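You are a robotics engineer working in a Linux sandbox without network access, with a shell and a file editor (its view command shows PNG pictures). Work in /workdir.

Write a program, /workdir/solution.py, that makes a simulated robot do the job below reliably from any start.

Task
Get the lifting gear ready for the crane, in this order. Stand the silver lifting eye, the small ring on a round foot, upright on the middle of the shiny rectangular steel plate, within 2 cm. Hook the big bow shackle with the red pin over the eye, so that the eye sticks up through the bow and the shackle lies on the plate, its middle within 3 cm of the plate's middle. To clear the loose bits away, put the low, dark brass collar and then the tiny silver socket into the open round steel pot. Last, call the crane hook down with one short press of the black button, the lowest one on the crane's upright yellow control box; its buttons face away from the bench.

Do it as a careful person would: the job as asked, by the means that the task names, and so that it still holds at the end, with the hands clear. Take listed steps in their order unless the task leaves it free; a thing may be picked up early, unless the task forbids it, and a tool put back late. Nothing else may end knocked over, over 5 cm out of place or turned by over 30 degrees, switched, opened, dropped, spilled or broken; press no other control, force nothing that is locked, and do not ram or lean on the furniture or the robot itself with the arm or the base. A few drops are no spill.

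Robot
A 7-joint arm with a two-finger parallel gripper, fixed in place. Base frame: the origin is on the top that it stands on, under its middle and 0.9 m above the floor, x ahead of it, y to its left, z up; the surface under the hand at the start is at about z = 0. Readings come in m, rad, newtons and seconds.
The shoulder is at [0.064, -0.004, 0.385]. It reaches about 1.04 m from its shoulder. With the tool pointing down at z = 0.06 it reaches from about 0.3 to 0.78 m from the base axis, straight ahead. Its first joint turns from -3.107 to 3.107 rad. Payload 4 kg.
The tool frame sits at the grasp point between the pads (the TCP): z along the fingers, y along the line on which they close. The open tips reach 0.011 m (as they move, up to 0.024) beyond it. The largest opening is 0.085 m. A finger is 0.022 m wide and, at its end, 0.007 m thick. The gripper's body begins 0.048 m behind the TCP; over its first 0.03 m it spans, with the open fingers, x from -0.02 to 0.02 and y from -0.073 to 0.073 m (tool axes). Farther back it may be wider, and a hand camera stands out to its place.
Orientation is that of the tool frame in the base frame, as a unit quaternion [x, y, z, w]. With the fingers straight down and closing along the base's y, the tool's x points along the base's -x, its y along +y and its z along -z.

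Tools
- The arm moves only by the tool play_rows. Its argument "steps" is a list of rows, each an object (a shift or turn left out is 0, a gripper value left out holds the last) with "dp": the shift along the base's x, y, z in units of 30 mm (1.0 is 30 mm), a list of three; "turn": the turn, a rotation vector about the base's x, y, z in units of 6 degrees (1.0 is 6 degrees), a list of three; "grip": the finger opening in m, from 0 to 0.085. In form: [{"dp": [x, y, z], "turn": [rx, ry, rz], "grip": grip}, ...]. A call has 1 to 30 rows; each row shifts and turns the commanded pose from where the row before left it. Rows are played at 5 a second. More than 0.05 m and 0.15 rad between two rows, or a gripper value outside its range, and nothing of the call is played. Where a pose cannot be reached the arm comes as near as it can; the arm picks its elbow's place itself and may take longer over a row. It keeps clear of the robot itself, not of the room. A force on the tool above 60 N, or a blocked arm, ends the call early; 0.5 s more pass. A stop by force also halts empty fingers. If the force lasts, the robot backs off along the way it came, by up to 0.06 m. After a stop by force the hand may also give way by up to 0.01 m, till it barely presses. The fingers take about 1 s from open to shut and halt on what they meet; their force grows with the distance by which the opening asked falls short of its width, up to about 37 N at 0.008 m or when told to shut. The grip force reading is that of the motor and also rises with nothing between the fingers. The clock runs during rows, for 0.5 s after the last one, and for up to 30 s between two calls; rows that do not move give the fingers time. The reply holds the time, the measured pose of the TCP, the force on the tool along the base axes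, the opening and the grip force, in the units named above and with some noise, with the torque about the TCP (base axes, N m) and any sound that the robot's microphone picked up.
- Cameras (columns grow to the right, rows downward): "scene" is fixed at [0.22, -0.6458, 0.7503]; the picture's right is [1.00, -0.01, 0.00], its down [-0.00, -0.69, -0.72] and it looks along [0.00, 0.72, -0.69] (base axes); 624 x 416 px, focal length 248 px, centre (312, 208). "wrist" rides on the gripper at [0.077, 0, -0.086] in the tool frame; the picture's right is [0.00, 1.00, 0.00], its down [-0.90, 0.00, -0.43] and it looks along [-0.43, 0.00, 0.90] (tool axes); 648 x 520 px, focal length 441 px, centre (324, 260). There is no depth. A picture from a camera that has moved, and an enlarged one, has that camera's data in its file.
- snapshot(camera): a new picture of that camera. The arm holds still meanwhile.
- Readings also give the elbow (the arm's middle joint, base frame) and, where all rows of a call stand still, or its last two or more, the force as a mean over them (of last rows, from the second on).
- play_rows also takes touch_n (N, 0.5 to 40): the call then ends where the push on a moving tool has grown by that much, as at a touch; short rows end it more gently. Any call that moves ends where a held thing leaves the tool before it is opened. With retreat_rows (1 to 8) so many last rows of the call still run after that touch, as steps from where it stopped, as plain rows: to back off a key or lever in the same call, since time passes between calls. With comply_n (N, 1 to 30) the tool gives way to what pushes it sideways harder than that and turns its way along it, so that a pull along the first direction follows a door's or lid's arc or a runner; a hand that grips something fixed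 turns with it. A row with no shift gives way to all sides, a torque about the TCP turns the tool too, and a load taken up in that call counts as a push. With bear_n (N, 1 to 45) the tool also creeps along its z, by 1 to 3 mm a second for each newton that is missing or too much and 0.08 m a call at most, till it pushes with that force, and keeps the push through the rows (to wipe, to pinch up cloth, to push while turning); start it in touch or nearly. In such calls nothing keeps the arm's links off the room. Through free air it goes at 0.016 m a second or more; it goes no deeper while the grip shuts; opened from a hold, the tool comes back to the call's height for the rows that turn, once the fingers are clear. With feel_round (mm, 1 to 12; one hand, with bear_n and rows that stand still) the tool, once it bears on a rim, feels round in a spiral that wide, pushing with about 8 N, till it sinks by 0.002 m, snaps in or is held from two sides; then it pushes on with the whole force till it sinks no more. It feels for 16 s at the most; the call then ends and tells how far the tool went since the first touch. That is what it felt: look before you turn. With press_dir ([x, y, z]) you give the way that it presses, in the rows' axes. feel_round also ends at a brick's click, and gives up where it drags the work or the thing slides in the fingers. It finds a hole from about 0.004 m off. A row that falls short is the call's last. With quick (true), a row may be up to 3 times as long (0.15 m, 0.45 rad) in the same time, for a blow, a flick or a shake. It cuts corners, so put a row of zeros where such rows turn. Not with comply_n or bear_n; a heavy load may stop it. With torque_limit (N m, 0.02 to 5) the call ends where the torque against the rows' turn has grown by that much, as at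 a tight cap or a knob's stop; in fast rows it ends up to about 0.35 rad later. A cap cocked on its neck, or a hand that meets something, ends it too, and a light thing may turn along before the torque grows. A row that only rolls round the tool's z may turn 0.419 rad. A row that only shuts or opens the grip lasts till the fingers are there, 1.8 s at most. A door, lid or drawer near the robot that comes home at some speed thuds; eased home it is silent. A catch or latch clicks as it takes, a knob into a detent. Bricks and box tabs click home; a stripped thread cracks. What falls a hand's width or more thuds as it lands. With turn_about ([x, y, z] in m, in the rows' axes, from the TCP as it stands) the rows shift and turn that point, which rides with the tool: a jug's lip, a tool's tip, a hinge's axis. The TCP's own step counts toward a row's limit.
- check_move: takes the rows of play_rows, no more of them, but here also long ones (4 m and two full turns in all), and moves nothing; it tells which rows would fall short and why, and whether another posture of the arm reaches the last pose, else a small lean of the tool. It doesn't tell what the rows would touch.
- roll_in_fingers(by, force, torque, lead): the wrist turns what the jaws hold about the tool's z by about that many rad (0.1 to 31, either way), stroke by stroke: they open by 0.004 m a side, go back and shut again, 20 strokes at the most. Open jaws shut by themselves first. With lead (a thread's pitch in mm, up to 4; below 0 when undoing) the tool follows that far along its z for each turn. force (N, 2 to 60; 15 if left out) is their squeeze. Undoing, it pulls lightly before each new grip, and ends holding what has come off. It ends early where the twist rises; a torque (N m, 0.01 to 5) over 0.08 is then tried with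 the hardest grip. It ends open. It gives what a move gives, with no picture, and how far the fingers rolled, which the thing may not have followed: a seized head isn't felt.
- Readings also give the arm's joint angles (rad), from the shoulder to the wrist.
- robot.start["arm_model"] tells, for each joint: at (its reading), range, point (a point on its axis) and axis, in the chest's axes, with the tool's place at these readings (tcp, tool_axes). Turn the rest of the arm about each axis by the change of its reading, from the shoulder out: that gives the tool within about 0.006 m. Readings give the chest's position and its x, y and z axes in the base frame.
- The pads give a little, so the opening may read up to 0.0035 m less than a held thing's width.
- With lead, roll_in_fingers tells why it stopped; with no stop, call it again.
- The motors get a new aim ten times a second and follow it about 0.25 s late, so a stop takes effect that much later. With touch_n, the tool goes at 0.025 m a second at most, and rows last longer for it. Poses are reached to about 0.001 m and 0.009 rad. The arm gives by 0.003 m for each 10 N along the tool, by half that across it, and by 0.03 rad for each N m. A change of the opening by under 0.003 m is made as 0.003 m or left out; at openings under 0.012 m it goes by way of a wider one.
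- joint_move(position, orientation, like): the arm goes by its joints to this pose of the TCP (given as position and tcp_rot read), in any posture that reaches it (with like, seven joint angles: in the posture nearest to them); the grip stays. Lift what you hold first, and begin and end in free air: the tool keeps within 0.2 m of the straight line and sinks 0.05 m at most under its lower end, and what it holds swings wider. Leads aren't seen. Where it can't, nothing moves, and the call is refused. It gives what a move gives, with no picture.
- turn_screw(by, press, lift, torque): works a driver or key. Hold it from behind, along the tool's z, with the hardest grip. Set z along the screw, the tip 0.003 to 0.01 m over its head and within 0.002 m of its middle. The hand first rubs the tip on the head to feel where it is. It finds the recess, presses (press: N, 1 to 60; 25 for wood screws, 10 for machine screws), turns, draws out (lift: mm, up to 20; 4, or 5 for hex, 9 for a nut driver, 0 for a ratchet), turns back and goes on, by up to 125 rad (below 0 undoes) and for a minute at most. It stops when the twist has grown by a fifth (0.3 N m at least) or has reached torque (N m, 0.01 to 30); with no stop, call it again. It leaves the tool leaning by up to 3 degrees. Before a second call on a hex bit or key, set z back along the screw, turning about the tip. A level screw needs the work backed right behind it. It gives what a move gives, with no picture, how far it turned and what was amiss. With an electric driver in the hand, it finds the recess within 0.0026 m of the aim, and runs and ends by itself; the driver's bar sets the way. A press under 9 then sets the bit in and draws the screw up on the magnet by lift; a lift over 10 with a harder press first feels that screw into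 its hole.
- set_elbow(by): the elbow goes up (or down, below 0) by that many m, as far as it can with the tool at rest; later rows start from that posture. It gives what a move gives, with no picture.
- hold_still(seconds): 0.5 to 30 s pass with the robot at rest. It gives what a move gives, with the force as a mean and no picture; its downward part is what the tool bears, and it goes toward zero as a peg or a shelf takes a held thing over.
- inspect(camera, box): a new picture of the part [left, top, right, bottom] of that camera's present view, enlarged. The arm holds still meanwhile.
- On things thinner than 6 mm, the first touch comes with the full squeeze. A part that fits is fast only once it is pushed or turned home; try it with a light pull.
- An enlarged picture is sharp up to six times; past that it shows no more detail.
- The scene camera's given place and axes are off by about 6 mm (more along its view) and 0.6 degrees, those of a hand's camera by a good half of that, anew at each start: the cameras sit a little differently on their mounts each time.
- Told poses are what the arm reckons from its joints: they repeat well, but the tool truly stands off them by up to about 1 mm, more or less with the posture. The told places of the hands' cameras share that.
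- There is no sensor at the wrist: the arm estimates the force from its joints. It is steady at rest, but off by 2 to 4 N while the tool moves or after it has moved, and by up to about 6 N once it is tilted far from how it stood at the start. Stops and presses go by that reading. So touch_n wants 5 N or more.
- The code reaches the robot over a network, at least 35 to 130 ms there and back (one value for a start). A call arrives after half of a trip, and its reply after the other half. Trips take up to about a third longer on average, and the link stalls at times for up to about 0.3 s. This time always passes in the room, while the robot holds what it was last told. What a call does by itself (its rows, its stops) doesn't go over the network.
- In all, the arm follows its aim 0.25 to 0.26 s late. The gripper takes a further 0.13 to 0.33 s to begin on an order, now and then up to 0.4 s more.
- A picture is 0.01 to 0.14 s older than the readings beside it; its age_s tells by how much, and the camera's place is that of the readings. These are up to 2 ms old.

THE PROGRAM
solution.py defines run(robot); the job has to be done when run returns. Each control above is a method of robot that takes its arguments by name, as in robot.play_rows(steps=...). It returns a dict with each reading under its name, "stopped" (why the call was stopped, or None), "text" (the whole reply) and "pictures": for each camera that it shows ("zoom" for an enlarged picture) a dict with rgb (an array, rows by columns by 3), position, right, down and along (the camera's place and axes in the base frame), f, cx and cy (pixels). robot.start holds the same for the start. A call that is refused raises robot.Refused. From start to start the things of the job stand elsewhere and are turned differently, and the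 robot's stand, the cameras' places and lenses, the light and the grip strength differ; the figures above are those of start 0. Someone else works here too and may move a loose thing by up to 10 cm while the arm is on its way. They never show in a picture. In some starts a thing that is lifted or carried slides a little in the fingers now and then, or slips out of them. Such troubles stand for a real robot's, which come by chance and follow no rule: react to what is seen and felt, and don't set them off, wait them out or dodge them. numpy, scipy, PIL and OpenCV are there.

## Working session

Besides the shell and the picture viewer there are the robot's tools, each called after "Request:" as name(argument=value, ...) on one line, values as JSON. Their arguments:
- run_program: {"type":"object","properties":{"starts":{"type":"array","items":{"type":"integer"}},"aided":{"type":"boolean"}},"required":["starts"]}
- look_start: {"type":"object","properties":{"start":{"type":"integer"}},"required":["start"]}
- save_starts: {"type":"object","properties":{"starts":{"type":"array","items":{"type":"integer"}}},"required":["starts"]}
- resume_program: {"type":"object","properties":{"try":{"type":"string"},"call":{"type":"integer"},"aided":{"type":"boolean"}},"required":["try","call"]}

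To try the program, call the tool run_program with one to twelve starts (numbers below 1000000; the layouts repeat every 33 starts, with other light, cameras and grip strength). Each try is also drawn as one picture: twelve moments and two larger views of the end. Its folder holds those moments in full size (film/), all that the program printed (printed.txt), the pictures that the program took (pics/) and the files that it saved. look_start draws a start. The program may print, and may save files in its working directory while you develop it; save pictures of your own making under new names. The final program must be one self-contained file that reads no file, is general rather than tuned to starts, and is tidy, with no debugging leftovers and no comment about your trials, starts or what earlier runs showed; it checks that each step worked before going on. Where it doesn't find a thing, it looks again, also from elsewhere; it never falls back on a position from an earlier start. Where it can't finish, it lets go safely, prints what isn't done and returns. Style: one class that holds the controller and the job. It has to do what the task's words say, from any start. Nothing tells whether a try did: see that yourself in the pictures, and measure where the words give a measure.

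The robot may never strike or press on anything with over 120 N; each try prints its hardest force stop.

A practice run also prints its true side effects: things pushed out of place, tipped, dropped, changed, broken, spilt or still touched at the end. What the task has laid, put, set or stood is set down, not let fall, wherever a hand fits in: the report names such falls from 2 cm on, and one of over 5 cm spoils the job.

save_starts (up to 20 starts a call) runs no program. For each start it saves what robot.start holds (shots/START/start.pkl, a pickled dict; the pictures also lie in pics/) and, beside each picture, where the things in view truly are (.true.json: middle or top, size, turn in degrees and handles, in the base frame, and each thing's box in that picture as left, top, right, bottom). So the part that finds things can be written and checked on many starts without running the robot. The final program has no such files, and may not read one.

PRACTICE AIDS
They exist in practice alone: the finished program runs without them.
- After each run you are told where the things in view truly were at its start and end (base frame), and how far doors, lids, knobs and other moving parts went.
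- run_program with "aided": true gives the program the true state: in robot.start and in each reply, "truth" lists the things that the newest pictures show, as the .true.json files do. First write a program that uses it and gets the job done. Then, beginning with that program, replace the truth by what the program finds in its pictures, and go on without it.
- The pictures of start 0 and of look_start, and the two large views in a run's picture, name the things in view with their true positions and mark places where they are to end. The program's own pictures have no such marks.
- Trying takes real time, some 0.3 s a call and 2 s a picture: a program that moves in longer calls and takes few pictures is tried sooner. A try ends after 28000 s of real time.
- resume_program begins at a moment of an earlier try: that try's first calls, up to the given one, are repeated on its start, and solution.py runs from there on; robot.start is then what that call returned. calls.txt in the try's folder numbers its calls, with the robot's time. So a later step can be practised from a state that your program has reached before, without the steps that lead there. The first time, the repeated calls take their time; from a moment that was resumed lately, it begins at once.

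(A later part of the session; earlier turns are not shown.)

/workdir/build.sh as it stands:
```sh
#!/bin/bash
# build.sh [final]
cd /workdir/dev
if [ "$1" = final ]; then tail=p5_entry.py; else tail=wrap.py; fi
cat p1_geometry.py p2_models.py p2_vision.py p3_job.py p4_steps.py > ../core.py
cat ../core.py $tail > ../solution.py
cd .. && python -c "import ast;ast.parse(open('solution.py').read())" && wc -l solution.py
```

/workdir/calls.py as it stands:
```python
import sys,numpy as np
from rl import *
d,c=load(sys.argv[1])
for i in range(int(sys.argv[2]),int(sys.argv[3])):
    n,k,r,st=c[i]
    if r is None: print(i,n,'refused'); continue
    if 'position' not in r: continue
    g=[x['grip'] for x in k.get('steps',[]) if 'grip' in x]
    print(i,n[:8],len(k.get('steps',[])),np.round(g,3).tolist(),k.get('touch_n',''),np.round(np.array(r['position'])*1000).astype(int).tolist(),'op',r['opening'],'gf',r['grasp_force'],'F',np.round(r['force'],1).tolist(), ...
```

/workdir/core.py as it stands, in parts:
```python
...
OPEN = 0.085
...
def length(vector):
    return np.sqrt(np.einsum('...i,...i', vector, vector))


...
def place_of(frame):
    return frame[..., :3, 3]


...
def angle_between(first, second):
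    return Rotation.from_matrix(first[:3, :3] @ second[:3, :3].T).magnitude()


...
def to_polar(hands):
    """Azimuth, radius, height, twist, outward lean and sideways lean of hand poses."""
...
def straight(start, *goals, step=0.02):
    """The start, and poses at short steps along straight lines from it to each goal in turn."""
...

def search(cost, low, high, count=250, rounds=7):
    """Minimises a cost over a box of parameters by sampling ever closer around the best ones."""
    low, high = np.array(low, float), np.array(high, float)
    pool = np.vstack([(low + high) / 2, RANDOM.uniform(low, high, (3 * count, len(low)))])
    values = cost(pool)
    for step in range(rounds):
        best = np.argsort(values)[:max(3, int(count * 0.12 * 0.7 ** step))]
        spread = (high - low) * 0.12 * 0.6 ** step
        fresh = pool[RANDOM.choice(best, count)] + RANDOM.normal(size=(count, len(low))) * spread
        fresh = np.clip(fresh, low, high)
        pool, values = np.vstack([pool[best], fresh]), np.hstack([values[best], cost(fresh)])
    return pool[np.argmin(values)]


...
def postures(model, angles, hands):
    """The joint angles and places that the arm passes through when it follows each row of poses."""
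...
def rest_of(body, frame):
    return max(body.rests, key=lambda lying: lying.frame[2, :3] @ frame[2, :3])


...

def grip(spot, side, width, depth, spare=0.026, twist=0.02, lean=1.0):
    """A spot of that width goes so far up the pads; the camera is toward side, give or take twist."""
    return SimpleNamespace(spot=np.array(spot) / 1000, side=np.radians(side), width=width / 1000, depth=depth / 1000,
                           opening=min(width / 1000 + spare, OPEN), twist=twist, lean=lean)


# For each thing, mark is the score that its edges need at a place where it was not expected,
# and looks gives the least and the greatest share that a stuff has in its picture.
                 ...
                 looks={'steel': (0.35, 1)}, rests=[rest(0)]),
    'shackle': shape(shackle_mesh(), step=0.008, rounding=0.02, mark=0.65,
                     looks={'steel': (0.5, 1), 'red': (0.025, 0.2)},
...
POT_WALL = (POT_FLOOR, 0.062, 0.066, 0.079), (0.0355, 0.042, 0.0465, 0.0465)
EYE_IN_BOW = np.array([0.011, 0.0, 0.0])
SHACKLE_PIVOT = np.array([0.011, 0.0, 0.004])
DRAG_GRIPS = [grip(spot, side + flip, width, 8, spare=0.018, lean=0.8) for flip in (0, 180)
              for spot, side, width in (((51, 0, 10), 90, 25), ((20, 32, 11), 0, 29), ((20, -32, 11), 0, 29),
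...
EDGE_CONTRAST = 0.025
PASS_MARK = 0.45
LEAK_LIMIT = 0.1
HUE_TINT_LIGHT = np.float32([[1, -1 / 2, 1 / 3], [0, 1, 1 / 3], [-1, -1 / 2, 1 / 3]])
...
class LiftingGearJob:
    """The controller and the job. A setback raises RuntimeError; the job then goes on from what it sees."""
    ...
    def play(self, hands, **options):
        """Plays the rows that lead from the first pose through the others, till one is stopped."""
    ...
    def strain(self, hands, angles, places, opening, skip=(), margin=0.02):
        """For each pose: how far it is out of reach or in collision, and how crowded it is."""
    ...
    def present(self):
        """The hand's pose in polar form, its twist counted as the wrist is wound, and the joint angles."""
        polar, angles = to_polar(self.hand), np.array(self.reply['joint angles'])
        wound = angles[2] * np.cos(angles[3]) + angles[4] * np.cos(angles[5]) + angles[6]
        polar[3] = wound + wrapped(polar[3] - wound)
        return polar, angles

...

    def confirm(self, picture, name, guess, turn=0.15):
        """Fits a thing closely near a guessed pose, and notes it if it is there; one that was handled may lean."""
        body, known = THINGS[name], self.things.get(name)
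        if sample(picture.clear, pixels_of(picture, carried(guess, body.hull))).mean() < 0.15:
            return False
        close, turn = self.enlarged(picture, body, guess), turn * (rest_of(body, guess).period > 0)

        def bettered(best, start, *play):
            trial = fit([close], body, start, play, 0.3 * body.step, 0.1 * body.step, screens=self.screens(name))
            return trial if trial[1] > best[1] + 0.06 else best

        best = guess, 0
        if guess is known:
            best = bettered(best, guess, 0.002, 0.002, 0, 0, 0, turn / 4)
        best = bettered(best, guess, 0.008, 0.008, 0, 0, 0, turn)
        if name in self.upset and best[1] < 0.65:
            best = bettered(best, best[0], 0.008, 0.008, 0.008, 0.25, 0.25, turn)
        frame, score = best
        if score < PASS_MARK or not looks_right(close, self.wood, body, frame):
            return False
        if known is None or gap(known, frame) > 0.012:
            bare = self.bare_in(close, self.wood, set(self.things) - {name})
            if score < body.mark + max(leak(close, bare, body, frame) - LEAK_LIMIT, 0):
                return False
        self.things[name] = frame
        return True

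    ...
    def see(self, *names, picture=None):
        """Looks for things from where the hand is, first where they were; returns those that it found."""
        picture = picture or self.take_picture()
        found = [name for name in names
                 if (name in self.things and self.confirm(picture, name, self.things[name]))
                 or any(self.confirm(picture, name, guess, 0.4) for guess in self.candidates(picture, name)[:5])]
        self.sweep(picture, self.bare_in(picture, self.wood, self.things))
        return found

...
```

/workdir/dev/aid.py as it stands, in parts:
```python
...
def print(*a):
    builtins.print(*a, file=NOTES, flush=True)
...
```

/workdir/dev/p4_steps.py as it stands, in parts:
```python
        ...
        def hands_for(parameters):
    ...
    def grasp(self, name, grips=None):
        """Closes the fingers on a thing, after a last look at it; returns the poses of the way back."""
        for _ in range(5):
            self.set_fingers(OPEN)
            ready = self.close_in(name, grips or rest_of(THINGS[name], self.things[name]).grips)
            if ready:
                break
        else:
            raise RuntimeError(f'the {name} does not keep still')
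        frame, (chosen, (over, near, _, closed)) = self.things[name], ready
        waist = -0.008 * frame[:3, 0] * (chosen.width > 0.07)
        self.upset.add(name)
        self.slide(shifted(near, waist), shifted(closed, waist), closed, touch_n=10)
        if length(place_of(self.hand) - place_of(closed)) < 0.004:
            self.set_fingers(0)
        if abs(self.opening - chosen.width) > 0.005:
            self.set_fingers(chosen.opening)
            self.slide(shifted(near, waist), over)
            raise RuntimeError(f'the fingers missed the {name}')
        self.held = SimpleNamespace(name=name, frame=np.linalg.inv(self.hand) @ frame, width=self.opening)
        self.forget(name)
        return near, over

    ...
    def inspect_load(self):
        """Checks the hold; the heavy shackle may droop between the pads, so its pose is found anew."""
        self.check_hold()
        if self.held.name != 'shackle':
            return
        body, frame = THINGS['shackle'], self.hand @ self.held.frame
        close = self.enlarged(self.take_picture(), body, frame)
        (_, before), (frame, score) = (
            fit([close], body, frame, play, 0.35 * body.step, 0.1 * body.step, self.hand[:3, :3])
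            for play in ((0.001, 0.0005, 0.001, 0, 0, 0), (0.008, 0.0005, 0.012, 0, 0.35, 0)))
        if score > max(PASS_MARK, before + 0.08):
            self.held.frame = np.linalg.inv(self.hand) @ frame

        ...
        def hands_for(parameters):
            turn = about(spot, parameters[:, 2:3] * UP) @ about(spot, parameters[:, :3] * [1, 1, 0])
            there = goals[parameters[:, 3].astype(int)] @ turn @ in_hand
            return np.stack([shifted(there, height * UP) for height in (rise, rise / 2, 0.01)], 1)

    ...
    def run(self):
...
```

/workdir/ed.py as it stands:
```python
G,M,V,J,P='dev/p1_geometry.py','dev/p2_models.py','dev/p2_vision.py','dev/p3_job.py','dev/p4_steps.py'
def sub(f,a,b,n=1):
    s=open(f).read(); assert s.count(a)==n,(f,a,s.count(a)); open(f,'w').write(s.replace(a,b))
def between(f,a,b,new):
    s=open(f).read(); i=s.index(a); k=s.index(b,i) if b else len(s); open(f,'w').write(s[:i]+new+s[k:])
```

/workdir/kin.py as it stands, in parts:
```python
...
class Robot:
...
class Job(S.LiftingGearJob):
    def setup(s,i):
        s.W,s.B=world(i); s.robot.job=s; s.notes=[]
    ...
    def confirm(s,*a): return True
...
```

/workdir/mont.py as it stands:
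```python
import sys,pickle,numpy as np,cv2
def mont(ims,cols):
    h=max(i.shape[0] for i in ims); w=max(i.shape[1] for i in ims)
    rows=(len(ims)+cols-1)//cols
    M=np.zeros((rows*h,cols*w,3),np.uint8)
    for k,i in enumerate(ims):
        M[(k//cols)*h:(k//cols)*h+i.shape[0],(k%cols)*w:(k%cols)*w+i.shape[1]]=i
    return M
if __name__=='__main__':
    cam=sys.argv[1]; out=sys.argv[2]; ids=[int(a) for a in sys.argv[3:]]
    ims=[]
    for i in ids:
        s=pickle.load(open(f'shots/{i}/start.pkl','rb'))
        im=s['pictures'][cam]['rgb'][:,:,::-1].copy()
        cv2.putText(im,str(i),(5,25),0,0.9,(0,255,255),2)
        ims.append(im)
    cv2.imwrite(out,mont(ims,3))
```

```bash
cd /workdir && export OMP_NUM_THREADS=1; awk '$1>=59 && $1<=112' runs/018_start32/notes.txt | grep -v "look_at\|recover\|hook_sh" | sed 's/ c[0-9]* / /' | cut -c1-110; python calls.py 018_start32 58 64; python calls.py 018_start32 74 81; python calls.py 018_start32 88 95;  python rl.py 018_start32 65 66 86 89
```

```text
 59 t89   plan draw_out_shackle [0.14, -0.01, -0.05]
 60 t96 let_go
 66 t102   confirm shackle True 0.50/0.54/0.55   err [-2, -5, -1] yaw 16 tilt 0/3
 66 t102   NO PLAN plan_grasp
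 66 t102 draw_out_shackle
 66 t102   plan draw_out_shackle [0.06, -0.06, -0.32]
 66 t102 grasp shackle
 67 t106   plan plan_grasp [-0.01, -0.16, 0.0, 2.33]
 69 t112   confirm shackle True 0.46/0.63/0.84   err [0, 0, 0] yaw -0 tilt 0/3
 70 t113   plan plan_grasp [-0.0, 0.0, 0.0, 0.41]
 72 t117   confirm shackle True 0.85/0.85   err [0, 1, 0] yaw -0 tilt 0/3
 75 t120   confirm shackle True 0.84/0.84   err [1, 0, 0] yaw -0 tilt 0/3
 79 t127 SETBACK the fingers missed the shackle
 83 t131   confirm shackle True 0.85/0.85   err [-1, 1, 1] yaw -0 tilt 0/3
 83 t131   NO PLAN plan_grasp
 83 t131 draw_out_shackle
 83 t131   plan draw_out_shackle [0.06, -0.07, -0.09]
 83 t131 grasp shackle
 84 t135   plan plan_grasp [-0.0, 0.01, 0.0, 0.51]
 86 t138   confirm shackle True 0.84/0.84   err [0, 0, 1] yaw -1 tilt 0/3
 89 t141   confirm shackle True 0.83/0.83   err [0, 0, 1] yaw -1 tilt 0/3
 93 t149 SETBACK the fingers missed the shackle
 97 t153   confirm shackle True 0.85/0.85   err [-1, 1, 1] yaw -1 tilt 0/3
 97 t153   NO PLAN plan_grasp
 97 t153 draw_out_shackle
 97 t153   plan draw_out_shackle [0.07, -0.07, -0.04]
 97 t153 grasp shackle
 98 t157   plan plan_grasp [-0.0, 0.0, 0.0, 0.36]
100 t160   confirm shackle True 0.85/0.85   err [0, 1, 1] yaw -1 tilt 0/3
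103 t163   confirm shackle True 0.83/0.83   err [0, 0, 1] yaw -1 tilt 0/3
107 t171 SETBACK the fingers missed the shackle
111 t175   confirm shackle True 0.85/0.85   err [0, 1, 1] yaw 0 tilt 0/3
111 t175   NO PLAN plan_grasp
111 t175 draw_out_shackle
111 t175   plan draw_out_shackle [0.07, -0.07, -0.31]
111 t175 grasp shackle
112 t179   plan plan_grasp [-0.0, 0.01, 0.0, 0.2]
58 play_row 5 [] 10 [46, 299, 26] op 0.0473 gf 0.1 F [1.7, 1.2, 1.4]  
59 play_row 1 [0.0]  [45, 301, 27] op 0.03 gf 26.1 F [-0.2, 3.3, 0.8]  
60 play_row 20 [] 25 [191, 288, 26] op 0.0221 gf 25.8 F [-2.1, 0.1, -2.0]  
61 play_row 1 [0.042]  [190, 286, 28] op 0.0413 gf 0.0 F [-1.4, -2.0, 1.7]  
62 play_row 6 []  [194, 288, 120] op 0.042 gf 0.0 F [0.7, 1.1, -1.9]  
63 play_row 1 [0.085]  [194, 288, 120] op 0.0852 gf 0.0 F [0.8, 1.1, -1.8]  
74 play_row 3 []  [218, 242, 77] op 0.0427 gf 0.0 F [0.6, 1.3, 0.8]  
76 play_row 5 [] 10 [218, 241, 26] op 0.0427 gf 0.2 F [1.5, 0.9, 0.2]  
77 play_row 1 [0.0]  [219, 241, 27] op 0.0336 gf 25.3 F [3.9, 0.4, 0.0]  
78 play_row 1 [0.043]  [218, 240, 26] op 0.0432 gf 0.0 F [2.0, 0.8, -0.2]  
79 play_row 6 []  [218, 241, 122] op 0.0432 gf 0.1 F [1.7, 0.9, -1.1]  
80 hold_sti 0 []  [218, 241, 121] op 0.0432 gf 0.0 F [1.7, 1.0, -1.0]  
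88 play_row 3 []  [217, 242, 76] op 0.0437 gf 0.0 F [2.2, 0.4, 1.5]  
90 play_row 5 [] 10 [218, 242, 26] op 0.0432 gf 0.0 F [1.4, 0.1, 0.9]  
91 play_row 1 [0.0]  [219, 242, 27] op 0.0336 gf 26.0 F [2.6, -1.5, 0.5]  
92 play_row 1 [0.043]  [219, 242, 27] op 0.0432 gf 0.1 F [1.0, -0.2, 0.3]  
93 play_row 6 []  [217, 242, 122] op 0.0432 gf 0.1 F [2.7, -0.2, -0.8]  
94 hold_sti 0 []  [217, 242, 122] op 0.0432 gf 0.2 F [2.5, -0.1, -1.1]  
```

View /workdir/view/m.png

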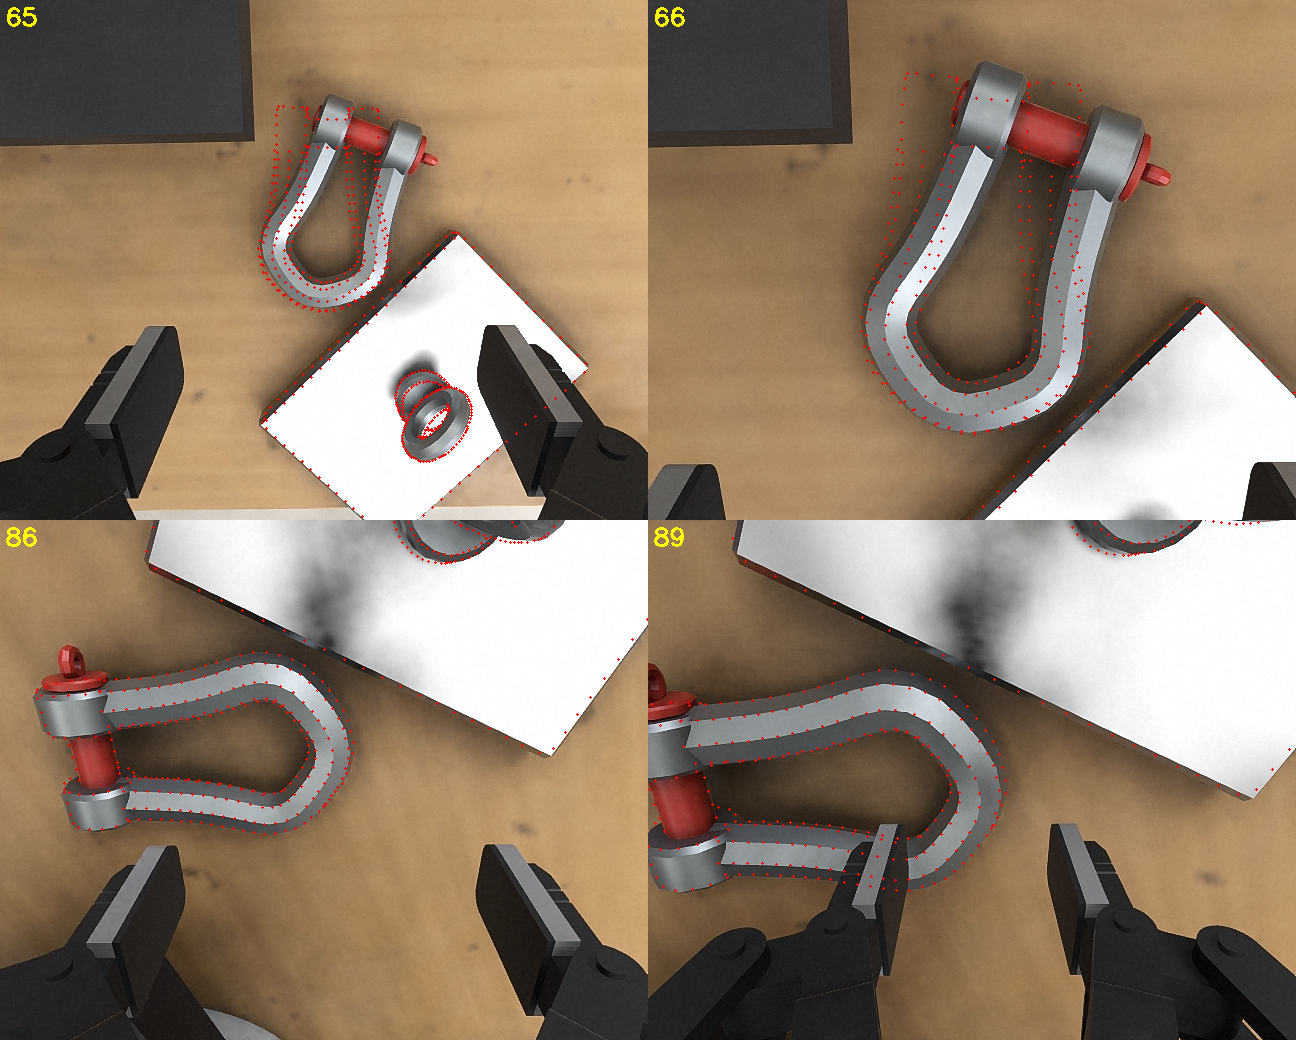

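```bash
cd /workdir && export OMP_NUM_THREADS=1; cat > scores.py <<'E'
import glob,re,sys,numpy as np,collections
R=collections.defaultdict(list)
for d in sorted(sum([glob.glob(f'runs/{a}*') for a in sys.argv[1:]],[])):
    for l in open(d+'/notes.txt'):
        m=re.match(r' *(\d+) .*confirm (\w+) (\w+) ([\d./]+) (\w*) (leak \S+)? *err \[(.*?)\] yaw (\S+) tilt (\S+)',l)
        if not m: continue
        sc=max(map(float,m.group(4).split('/'))); e=max(abs(int(x)) for x in m.group(7).split(',')[:2])
        R[m.group(2),e<=3 and abs(float(m.group(8)))<8].append(sc)
for k in sorted(R): print(k,len(R[k]),np.sort(R[k])[:10] if k[1] else np.sort(R[k])[-8:],np.median(R[k]))
E
python scores.py 017 018; for s in 13 30; do grep -n "plan_release\|MOVED\|stopped" runs/018_start$s/notes.txt | cut -c1-120 | tail -7; done; awk '$1>=97 && $1<=135' runs/018_start4/notes.txt | grep -v "look_at\|recover\|hook_sh" | sed 's/ c[0-9]* / /' | cut -c1-110; grep -h "load shackle" runs/01[78]*/notes.txt | awk '{print $6,$(NF-2)}' | tr '\n' ';'
```

```text
('collar', False) 11 [0.26 0.28 0.29 0.31 0.32 0.37 0.39 0.41] 0.29
('collar', True) 141 [0.3  0.33 0.36 0.38 0.38 0.45 0.73 0.74 0.74 0.74] 0.81
('eye', False) 12 [0.22 0.27 0.34 0.35 0.36 0.36 0.42 0.69] 0.30500000000000005
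('eye', True) 145 [0.53 0.56 0.58 0.59 0.61 0.61 0.62 0.62 0.62 0.63] 0.8
('plate', False) 2 [0.48 0.74] 0.61
('plate', True) 96 [0.76 0.79 0.88 0.89 0.91 0.93 0.93 0.94 0.94 0.95] 0.97
('pot', False) 9 [0.33 0.38 0.38 0.39 0.4  0.4  0.41 0.42] 0.39
('pot', True) 93 [0.71 0.79 0.79 0.8  0.81 0.81 0.82 0.82 0.82 0.82] 0.9
('shackle', False) 4 [0.55 0.82 0.82 0.83] 0.82
('shackle', True) 384 [0.71 0.73 0.76 0.76 0.76 0.76 0.76 0.77 0.77 0.77] 0.83
('socket', False) 22 [0.43 0.44 0.45 0.45 0.62 0.65 0.65 0.69] 0.415
('socket', True) 55 [0.55 0.56 0.56 0.57 0.57 0.59 0.6  0.6  0.6  0.6 ] 0.65
27: 51 t79 c11 stopped stopped in row 9: the force on the tool changed by [1.0, -0.2, -3.4]
48: 81 t117 c14 stopped stopped in row 9: the force on the tool changed by [0.1, 2.0, -12.6]
66:104 t146 c16   plan plan_release [-0.71, 0.58, -0.07, 0.01, -0.01, 0.05]
70:110 t158 c17 MOVED brass collar [699, -592, 55] [708, -594, 16] 3.0 0
85:133 t182 c19   plan plan_release [-0.79, 0.55, 0.18, 0.01, 0.01, 0.05]
89:139 t191 c19 MOVED socket [712, -574, 55] [720, -566, 20] 5.0 0
27: 48 t79 c11 stopped stopped in row 8: the force on the tool changed by [-0.4, -1.4, -2.5]
48: 78 t121 c14 stopped stopped in row 9: the force on the tool changed by [-0.3, -1.1, -7.4]
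66:101 t153 c17   plan plan_release [3.89, -0.29, -0.09, 0.0, 0.01, 0.05]
70:106 t165 c17 MOVED brass collar [226, 765, 45] [232, 768, 16] -1.0 0
85:129 t194 c19   plan plan_release [1.05, 0.28, 0.11, -0.01, 0.01, 0.04]
88:134 t201 c20 stopped stopped in row 14: the force on the tool changed b [-1.2, -1.9, 0.3]
90:136 t206 c20 MOVED socket [216, 770, 40] [207, 756, 14] 124.0 90
 97 t152   confirm shackle True 0.56/0.56/0.85   err [1, 0, 0] yaw 0 tilt 3/3
 97 t152   plan plan_grasp [0.0, 0.0, 0.0, 0.5]
 97 t152 grasp shackle
 98 t153   plan plan_grasp [0.0, 0.0, 0.0, 0.5]
100 t156   confirm shackle True 0.83/0.83   err [1, 1, 0] yaw -0 tilt 3/3
103 t158   confirm shackle True 0.84/0.84   err [1, 0, 0] yaw -0 tilt 3/3
107 t166   load shackle 0.82/0.83 [27, 0, 18] err [1, 0, -1] yaw -0 tilt 3/4 op 0.0752
107 t166 bring eye
107 t166   plan plan_setting [-0.03, 0.1, -0.25, 0.11]
109 t170   load shackle 0.54/0.63 [27, 0, 23] err [1, 1, -1] yaw 2 tilt 7/17 op 0.0748
111 t170   confirm eye True 0.70/0.70   err [1, 1, 0] yaw -1 tilt 0/0
113 t171   load shackle 0.61/0.60 [27, 0, 23] err [0, 0, -1] yaw 1 tilt 7/17 op 0.0748
115 t171   confirm eye True 0.76/0.76   err [0, 1, 0] yaw -0 tilt 0/0
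118 t175 stopped stopped in row 9: the force on the tool changed by [-0.8, -1.2, -12.9]
118 t178   lowered -1 [-0.8, -1.2, -12.9]
118 t178 let_go
123 t184   confirm shackle True 0.79/0.79   err [1, -1, -2] yaw -0 tilt 0/5
124 t184   confirm eye True 0.84/0.84   err [1, 0, 0] yaw 0 tilt 0/0
124 t184   confirm plate True 0.97/0.97   err [1, 0, 0] yaw 0 tilt 0/0
124 t184 put_in_pot collar
127 t189   confirm pot True 0.91/0.91   err [1, 1, 0] yaw 0 tilt 0/0
130 t191   confirm collar True 0.83/0.83   err [0, 1, 0] yaw 0 tilt 0/0
130 t191 grasp collar
131 t192   plan plan_grasp [-1.72, -0.36, 0.0, 0.01]
134 t198   confirm collar True 0.75/0.75   err [1, -1, 0] yaw 0 tilt 0/0
0.80/0.80 0/3;0.80/0.81 8/5;0.80/0.80 8/5;0.78/0.80 0/5;0.33/0.65 22/39;0.81/0.81 0/3;0.76/0.76 8/5;0.79/0.77 7/4;0.79/0.63 0/3;0.80/0.77 0/3;0.81/0.81 0/4;0.80/0.80 1/3;0.71/0.71 2/2;0.72/0.72 2/2;0.75/0.75 0/3;0.70/0.71 9/5;0.70/0.71 9/5;0.38/0.47 5/8;0.85/0.84 0/3;0.73/0.73 0/3;0.75/0.75 1/3;0.79/0.80 2/4;0.78/0.79 0/2;0.78/0.79 0/3;0.82/0.83 0/4;0.81/0.82 0/3;0.79/0.81 0/4;0.78/0.78 0/3;0.70/0.81 4/12;0.36/0.79 22/26;0.78/0.75 0/3;0.74/0.75 6/3;0.75/0.76 7/3;0.82/0.83 3/4;0.54/0.63 7/17;0.61/0.60 7/17;
```

```bash
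cd /workdir && python - <<'E'
from ed import *
between(M,"def grip(","# For each thing",'''def grip(spot, side, width, depth, spare=0.026, twist=0.02, lean=1.0, slack=0.005):
    """A spot of that width (give or take slack) goes so far up the pads; the camera is toward side."""
    return SimpleNamespace(spot=np.array(spot) / 1000, side=np.radians(side), width=width / 1000, depth=depth / 1000,
                           opening=min(width / 1000 + spare, OPEN), twist=twist, lean=lean, slack=slack)


''')
between(M,"DRAG_GRIPS =","PADS =",'''DRAG_GRIPS = [grip(spot, side + flip, 28, 8, spare=0.018, lean=0.8, slack=0.012) for flip in (0, 180)
              for spot, side in (((48, 0, 10), 90), ((20, 32, 11), 0), ((20, -32, 11), 0),
                                 ((-22, 26, 14), 8), ((-22, -26, 14), -8))]
''')
sub(M,"rounding=0.02, mark=0.65","rounding=0.02, mark=0.68")
sub(M,"EYE_IN_BOW = np.array([0.011,","EYE_IN_BOW = np.array([0.013,")
sub(P,"abs(self.opening - chosen.width) > 0.005","abs(self.opening - chosen.width) > chosen.slack")
sub(V,"PASS_MARK = 0.45\n","BENEFIT_OF_DOUBT = 0.1\n")
sub(J,"score < PASS_MARK or","score < body.mark - BENEFIT_OF_DOUBT or")
sub(P,"score > max(PASS_MARK, before + 0.08)","score > max(0.45, before + 0.08)")
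sub(J,"def confirm(self, picture, name, guess, turn=0.15):","def confirm(self, picture, name, guess):")
sub(J,"turn * (rest_of(body, guess).period > 0)","0.35 * (rest_of(body, guess).period > 0)")
sub(J,"0, 0, 0, turn / 4)","0, 0, 0, turn / 8)")
sub(J,"self.confirm(picture, name, guess, 0.4)","self.confirm(picture, name, guess)")
sub(G,"count=250, rounds=7","count=250, rounds=10")
sub(G,"count * 0.12 * 0.7 ** step","count * 0.12 * 0.75 ** step")
sub(G,"0.12 * 0.6 ** step","0.12 * 0.7 ** step")
E
./build.sh && export OMP_NUM_THREADS=1 OPENBLAS_NUM_THREADS=1 && (python kin.py 0 3 4 8 13 14 > /tmp/k1.txt & python kin.py 19 23 26 30 31 32 > /tmp/k2.txt; wait; cat /tmp/k1.txt /tmp/k2.txt | tr -d "'")
```

```text
1546 solution.py
0 cpu 15 t 148 [no plan_grasp, DRAG, c fall 19 off 16 lean 14, s fall 9 off 27 lean 13]
3 cpu 10 t 153 [c fall 27 off 13 lean 23, s fall 25 off 15 lean 18]
4 cpu 14 t 153 [no plan_grasp, DRAG, c fall 28 off 23 lean 33, s fall 28 off 25 lean 28]
8 cpu 10 t 140 [c fall 26 off 20 lean 34, s fall 27 off 17 lean 29]
13 cpu 34 t 230 [DRAW-IN 0.006 1.41, no plan_grasp, DRAG, no plan_grasp, DRAG, no plan_grasp, DRAG, no plan_grasp, DRAG, no plan_setting, recover, no plan_setting]
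14 cpu 11 t 157 [DRAW-IN 0.048 10.91, c fall 26 off 27 lean 34, s fall 33 off 25 lean 30]
19 cpu 14 t 151 [no plan_grasp, DRAG, c fall 19 off 13 lean 7, s fall 7 off 30 lean 9]
23 cpu 10 t 136 [c fall 23 off 22 lean 31, s fall 28 off 26 lean 28]
26 cpu 10 t 125 [c fall 19 off 12 lean 8, s fall 10 off 28 lean 6]
30 cpu 11 t 143 [DRAW-IN 0.021 3.81, c fall 18 off 21 lean 19, s fall 11 off 24 lean 14]
31 cpu 10 t 132 [c fall 26 off 20 lean 35, s fall 29 off 22 lean 33]
32 cpu 18 t 167 [no plan_grasp, DRAG, no plan_grasp, DRAG, c fall 20 off 17 lean 21, s fall 18 off 19 lean 13]
```

```bash
cd /workdir && export OMP_NUM_THREADS=1; cat > /tmp/d13.py <<'E'
import sys; sys.path.insert(0,'/workdir')
import numpy as np, core as S, kin as K, traceback
np.set_printoptions(suppress=True,linewidth=200)
class J(K.Job):
    def choose(s,hands_for,low,high,wish,opening,skip=(),margin=0.02):
        r=S.LiftingGearJob.choose(s,hands_for,low,high,wish,opening,skip,margin)
        if r is None:
            st,an=s.present(); mid=(np.array(low)+high)/2
            for w in (0.25,0.75):
                mid[-1]=high[-1]*w; hs=hands_for(mid[None])[0]; way=np.concatenate([S.between(st,S.to_polar(hs[0]),10),hs])
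                a,p=S.postures(s.arm,an[None],way[None]); e=s.strain(hs,a[0,10:],p[0,10:],opening,skip)[0]
                print(traceback.extract_stack()[-2].name,'from',st.round(2),an.round(1),'to',S.to_polar(hs[-1]).round(2),a[0,-1].round(2),e.round(3),p[0,-1,3].round(2))
        return r
S.ROUNDS=8
for rep in range(int(sys.argv[2])):
    i=int(sys.argv[1]); j=J(K.Robot(i)); j.setup(i); j.run(); print(j.notes)
E
python /tmp/d13.py 13 4
```

```text
plan_grasp from [ 0.02  0.28  0.21 -0.74  0.23 -0.19] [-0.3  0.3 -0.7  2.5  1.1  0.5 -2.1] to [-0.01  0.32  0.02 -2.35  0.    0.  ] [ 0.05  0.91  0.09  2.27  0.97 -0.08 -3.33] [0.022 0.034 0.041 0.042] [0.39 0.01 0.64]
plan_grasp from [ 0.02  0.28  0.21 -0.74  0.23 -0.19] [-0.3  0.3 -0.7  2.5  1.1  0.5 -2.1] to [-0.01  0.32  0.02 -2.35  0.    0.  ] [ 0.05  0.91  0.09  2.27  0.97 -0.08 -3.33] [0.022 0.034 0.041 0.042] [0.39 0.01 0.64]
plan_grasp from [-0.14  0.3   0.21  0.44  0.28  0.14] [-0.2  0.2  0.2  2.5  2.1 -0.3 -1.5] to [-0.04  0.33  0.02 -1.82  0.    0.  ] [ 0.36  0.99  0.55  2.24  1.54 -0.45 -3.43] [0.095 0.078 0.063 0.053] [0.39 0.12 0.61]
plan_grasp from [-0.14  0.3   0.21  0.44  0.28  0.14] [-0.2  0.2  0.2  2.5  2.1 -0.3 -1.5] to [-0.04  0.33  0.02 -1.82  0.    0.  ] [ 0.36  0.99  0.55  2.24  1.54 -0.45 -3.43] [0.095 0.078 0.063 0.053] [0.39 0.12 0.61]
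plan_setting from [-0.15  0.28  0.11 -0.91  0.    0.  ] [ 0.2  0.6  0.4  2.4  2.1 -0.3 -3. ] to [-1.12  0.33  0.05  2.02 -0.   -0.  ] [-1.12  0.83  0.    2.24  3.13 -0.07 -1.1 ] [0.023 0.023 0.023] [ 0.19 -0.28  0.67]
plan_setting from [-0.15  0.28  0.11 -0.91  0.    0.  ] [ 0.2  0.6  0.4  2.4  2.1 -0.3 -3. ] to [-0.89  0.31  0.05 -1.35  0.    0.  ] [-0.5   0.89  0.53  2.34  1.58 -0.4  -2.96] [0.052 0.031 0.006] [ 0.35 -0.16  0.65]
['DRAW-IN 0.006 1.41', 'DRAG', 'DRAG', 'recover', 'c fall 29 off 20 lean 33', 's fall 29 off 26 lean 27', 'recover']
plan_grasp from [ 0.03  0.28  0.21 -0.77  0.21 -0.21] [-0.3  0.3 -0.7  2.5  1.1  0.6 -2.1] to [-0.01  0.32  0.02 -2.35  0.    0.  ] [ 0.05  0.91  0.08  2.27  0.94 -0.08 -3.29] [0.02  0.031 0.037 0.038] [0.39 0.01 0.64]
plan_grasp from [ 0.03  0.28  0.21 -0.77  0.21 -0.21] [-0.3  0.3 -0.7  2.5  1.1  0.6 -2.1] to [-0.01  0.32  0.02 -2.35  0.    0.  ] [ 0.05  0.91  0.08  2.27  0.94 -0.08 -3.29] [0.02  0.031 0.037 0.038] [0.39 0.01 0.64]
plan_grasp from [-0.14  0.29  0.21  0.5   0.26  0.15] [-0.2  0.2  0.1  2.5  2.2 -0.3 -1.5] to [-0.03  0.33  0.02 -1.81  0.    0.  ] [ 0.35  0.99  0.52  2.26  1.5  -0.43 -3.38] [0.094 0.076 0.06  0.048] [0.39 0.12 0.61]
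plan_grasp from [-0.14  0.29  0.21  0.5   0.26  0.15] [-0.2  0.2  0.1  2.5  2.2 -0.3 -1.5] to [-0.03  0.33  0.02 -1.81  0.    0.  ] [ 0.35  0.99  0.52  2.26  1.5  -0.43 -3.38] [0.094 0.076 0.06  0.048] [0.39 0.12 0.61]
plan_grasp from [-0.26  0.3   0.21  1.87 -0.09  0.28] [-0.6  0.4 -0.1  2.2  2.8 -0.7 -0.8] to [-0.09  0.28  0.02 -1.2   0.    0.  ] [ 0.17  0.9   0.35  2.4   1.04 -0.31 -2.24] [0.029 0.    0.    0.   ] [0.39 0.05 0.64]
plan_grasp from [-0.26  0.3   0.21  1.87 -0.09  0.28] [-0.6  0.4 -0.1  2.2  2.8 -0.7 -0.8] to [-0.09  0.28  0.02 -1.2   0.    0.  ] [ 0.17  0.9   0.35  2.4   1.04 -0.31 -2.24] [0.029 0.    0.    0.   ] [0.39 0.05 0.64]
plan_grasp from [-0.22  0.3   0.21  1.79 -0.07  0.3 ] [-0.6  0.4 -0.1  2.2  2.8 -0.7 -0.8] to [-0.04  0.28  0.02 -1.22  0.    0.  ] [ 0.26  0.88  0.41  2.39  1.23 -0.34 -2.44] [0.033 0.004 0.    0.   ] [0.38 0.08 0.65]
plan_grasp from [-0.22  0.3   0.21  1.79 -0.07  0.3 ] [-0.6  0.4 -0.1  2.2  2.8 -0.7 -0.8] to [-0.04  0.28  0.02 -1.22  0.    0.  ] [ 0.26  0.88  0.41  2.39  1.23 -0.34 -2.44] [0.033 0.004 0.    0.   ] [0.38 0.08 0.65]
plan_setting from [-0.07  0.28  0.11 -0.77 -0.    0.  ] [ 0.2  0.6  0.3  2.4  2.2 -0.2 -3. ] to [-1.12  0.33  0.05  2.02 -0.   -0.  ] [-1.13  0.83 -0.01  2.24  3.27 -0.07 -1.24] [0.034 0.036 0.036] [ 0.19 -0.28  0.67]
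plan_setting from [-0.07  0.28  0.11 -0.77 -0.    0.  ] [ 0.2  0.6  0.3  2.4  2.2 -0.2 -3. ] to [-0.89  0.31  0.05 -1.35  0.    0.  ] [-0.55  0.87  0.46  2.34  1.6  -0.34 -2.98] [0.055 0.034 0.008] [ 0.33 -0.17  0.65]
Not done: put the socket into the pot (there is no clear way to bring the shackle to the eye)
Not done: call the hook down (there is no clear way to bring the shackle to the eye)
['DRAW-IN 0.006 1.41', 'DRAG', 'DRAG', 'DRAG', 'DRAG', 'recover', 'c fall 30 off 19 lean 34', 'recover']
plan_grasp from [ 0.03  0.28  0.21 -0.74  0.23 -0.2 ] [-0.3  0.3 -0.7  2.5  1.1  0.5 -2.1] to [-0.01  0.32  0.02 -2.35  0.    0.  ] [ 0.05  0.91  0.09  2.27  0.96 -0.08 -3.31] [0.021 0.033 0.039 0.041] [0.39 0.01 0.64]
plan_grasp from [ 0.03  0.28  0.21 -0.74  0.23 -0.2 ] [-0.3  0.3 -0.7  2.5  1.1  0.5 -2.1] to [-0.01  0.32  0.02 -2.35  0.    0.  ] [ 0.05  0.91  0.09  2.27  0.96 -0.08 -3.31] [0.021 0.033 0.039 0.041] [0.39 0.01 0.64]
plan_grasp from [-0.13  0.3   0.21  0.4   0.27  0.12] [-0.1  0.2  0.2  2.5  2.2 -0.3 -1.6] to [-0.03  0.33  0.02 -1.81  0.    0.  ] [ 0.36  0.99  0.55  2.25  1.51 -0.45 -3.4 ] [0.093 0.076 0.061 0.049] [0.39 0.12 0.61]
plan_grasp from [-0.13  0.3   0.21  0.4   0.27  0.12] [-0.1  0.2  0.2  2.5  2.2 -0.3 -1.6] to [-0.03  0.33  0.02 -1.81  0.    0.  ] [ 0.36  0.99  0.55  2.25  1.51 -0.45 -3.4 ] [0.093 0.076 0.061 0.049] [0.39 0.12 0.61]
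['DRAW-IN 0.006 1.41', 'DRAG', 'DRAG', 'c fall 28 off 19 lean 34', 's fall 30 off 26 lean 30']
plan_grasp from [ 0.01  0.28  0.21 -0.69  0.23 -0.18] [-0.4  0.3 -0.8  2.5  1.1  0.5 -2. ] to [-0.01  0.32  0.02 -2.35  0.    0.  ] [ 0.05  0.91  0.09  2.27  0.97 -0.08 -3.32] [0.021 0.033 0.04  0.041] [0.39 0.01 0.64]
plan_grasp from [ 0.01  0.28  0.21 -0.69  0.23 -0.18] [-0.4  0.3 -0.8  2.5  1.1  0.5 -2. ] to [-0.01  0.32  0.02 -2.35  0.    0.  ] [ 0.05  0.91  0.09  2.27  0.97 -0.08 -3.32] [0.021 0.033 0.04  0.041] [0.39 0.01 0.64]
plan_grasp from [-0.13  0.3   0.21  0.41  0.27  0.13] [-0.1  0.2  0.2  2.5  2.2 -0.3 -1.6] to [-0.03  0.33  0.02 -1.79  0.    0.  ] [ 0.37  1.    0.56  2.25  1.51 -0.46 -3.37] [0.09  0.073 0.058 0.047] [0.39 0.12 0.61]
plan_grasp from [-0.13  0.3   0.21  0.41  0.27  0.13] [-0.1  0.2  0.2  2.5  2.2 -0.3 -1.6] to [-0.03  0.33  0.02 -1.79  0.    0.  ] [ 0.37  1.    0.56  2.25  1.51 -0.46 -3.37] [0.09  0.073 0.058 0.047] [0.39 0.12 0.61]
['DRAW-IN 0.006 1.41', 'DRAG', 'DRAG', 'c fall 27 off 21 lean 35', 's fall 31 off 25 lean 29']
```

```bash
cd /workdir && cp solution.py /tmp/solution_dev.py && cat core.py > solution.py && cat >> solution.py <<'E'


def run(robot):
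    import pickle
    j = LiftingGearJob(robot); log = []
    def go(end, n, chunk=4):
        start = j.present()[0]
        H = between(start, np.array(end, float), n)
        for k in range(0, n, chunk):
            a0, h0 = np.array(j.reply['joint angles']), j.hand
            j.play(np.concatenate([[j.hand], H[k:k + chunk]]))
            log.append((a0, H[k:k + chunk], np.array(j.reply['joint angles']), j.hand, j.reply['stopped']))
            if length(place_of(j.hand) - place_of(H[k:k + chunk][-1])) > 0.01 or angle_between(j.hand, H[k:k + chunk][-1]) > 0.1:
                j.play(straight(H[k:k + chunk][-1], j.hand)); return
    p = j.present()[0]
    go([p[0], 0.33, 0.3, p[3], 0, 0], 10, 10)
    go([0.1, 0.33, 0.3, -2, 0, 0], 60, 30)
    go([0.1, 0.5, 0.3, -2, 0, 0], 10, 10)
    go([0.1, 0.5, 0.3, -3.8, 0, 0], 20)
    go([0.1, 0.5, 0.3, -2, 0, 0], 20, 10)
    go([0.1, 0.31, 0.16, -2, 0, 0], 12, 12)
    go([0.1, 0.31, 0.16, -5, 0, 0], 32)
    go([0.1, 0.31, 0.16, 0, 0, 0], 52, 13)
    for a in np.arange(0, 7, 0.7):
        go([0.1, 0.33, 0.2, 0, 0.3 * np.cos(a) - 0.35, 0.3 * np.sin(a)], 5, 5)
    go([0.1, 0.5, 0.25, 0, 0, 0], 16)
    pickle.dump((j.arm, log), open('probe.pkl', 'wb'))
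E
```

```text
(no output)
```

Request:
run_program(starts=[13], aided=true)

```text
start 13: the program ran to its end; ended at 80 s after 39 calls; force stops 0; side effects: none; picture: runs/019_start13/film.png
truly, at the start (base frame, m): lifting eye middle [0.366, -0.176, 0.031], turned 52.0 degrees; jig plate middle [0.231, -0.27, 0.01], turned 52.0 degrees; big bow shackle middle [0.362, -0.021, 0.014], turned -135.0 degrees; brass collar middle [0.424, -0.198, 0.01], turned 39.0 degrees; oil pot middle [0.696, -0.578, 0.04], turned -56.0 degrees; socket middle [0.542, -0.522, 0.014], turned -44.0 degrees; crane hoist down button middle [0.187, -0.531, 0.16], slid to -0.0 (shut 0.0, open 0.005)
truly, at the end (base frame, m): lifting eye middle [0.366, -0.176, 0.031], turned 52.0 degrees; jig plate middle [0.231, -0.27, 0.01], turned 52.0 degrees; big bow shackle middle [0.362, -0.021, 0.014], turned -135.0 degrees; brass collar middle [0.424, -0.198, 0.01], turned 39.0 degrees; oil pot middle [0.696, -0.578, 0.04], turned -56.0 degrees; socket middle [0.542, -0.522, 0.014], turned -44.0 degrees; wire brush middle [0.53, 0.247, 0.02], turned -45.0 degrees; paste tin middle [0.742, 0.007, 0.035], turned -48.0 degrees; micrometer middle [0.643, -0.157, 0.008], turned -48.0 degrees; hand file middle [0.354, 0.212, 0.011], turned -48.0 degrees
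truly, parts that move: crane hoist down button slides from 0 (shut) to 5 (open) mm: -0 at the start, -0 to -0 on the way, -0 at the end; dot marker mark button slides from 0 (shut) to 5 (open) mm: -0 at the start, -0 to -0 on the way, -0 at the end
```

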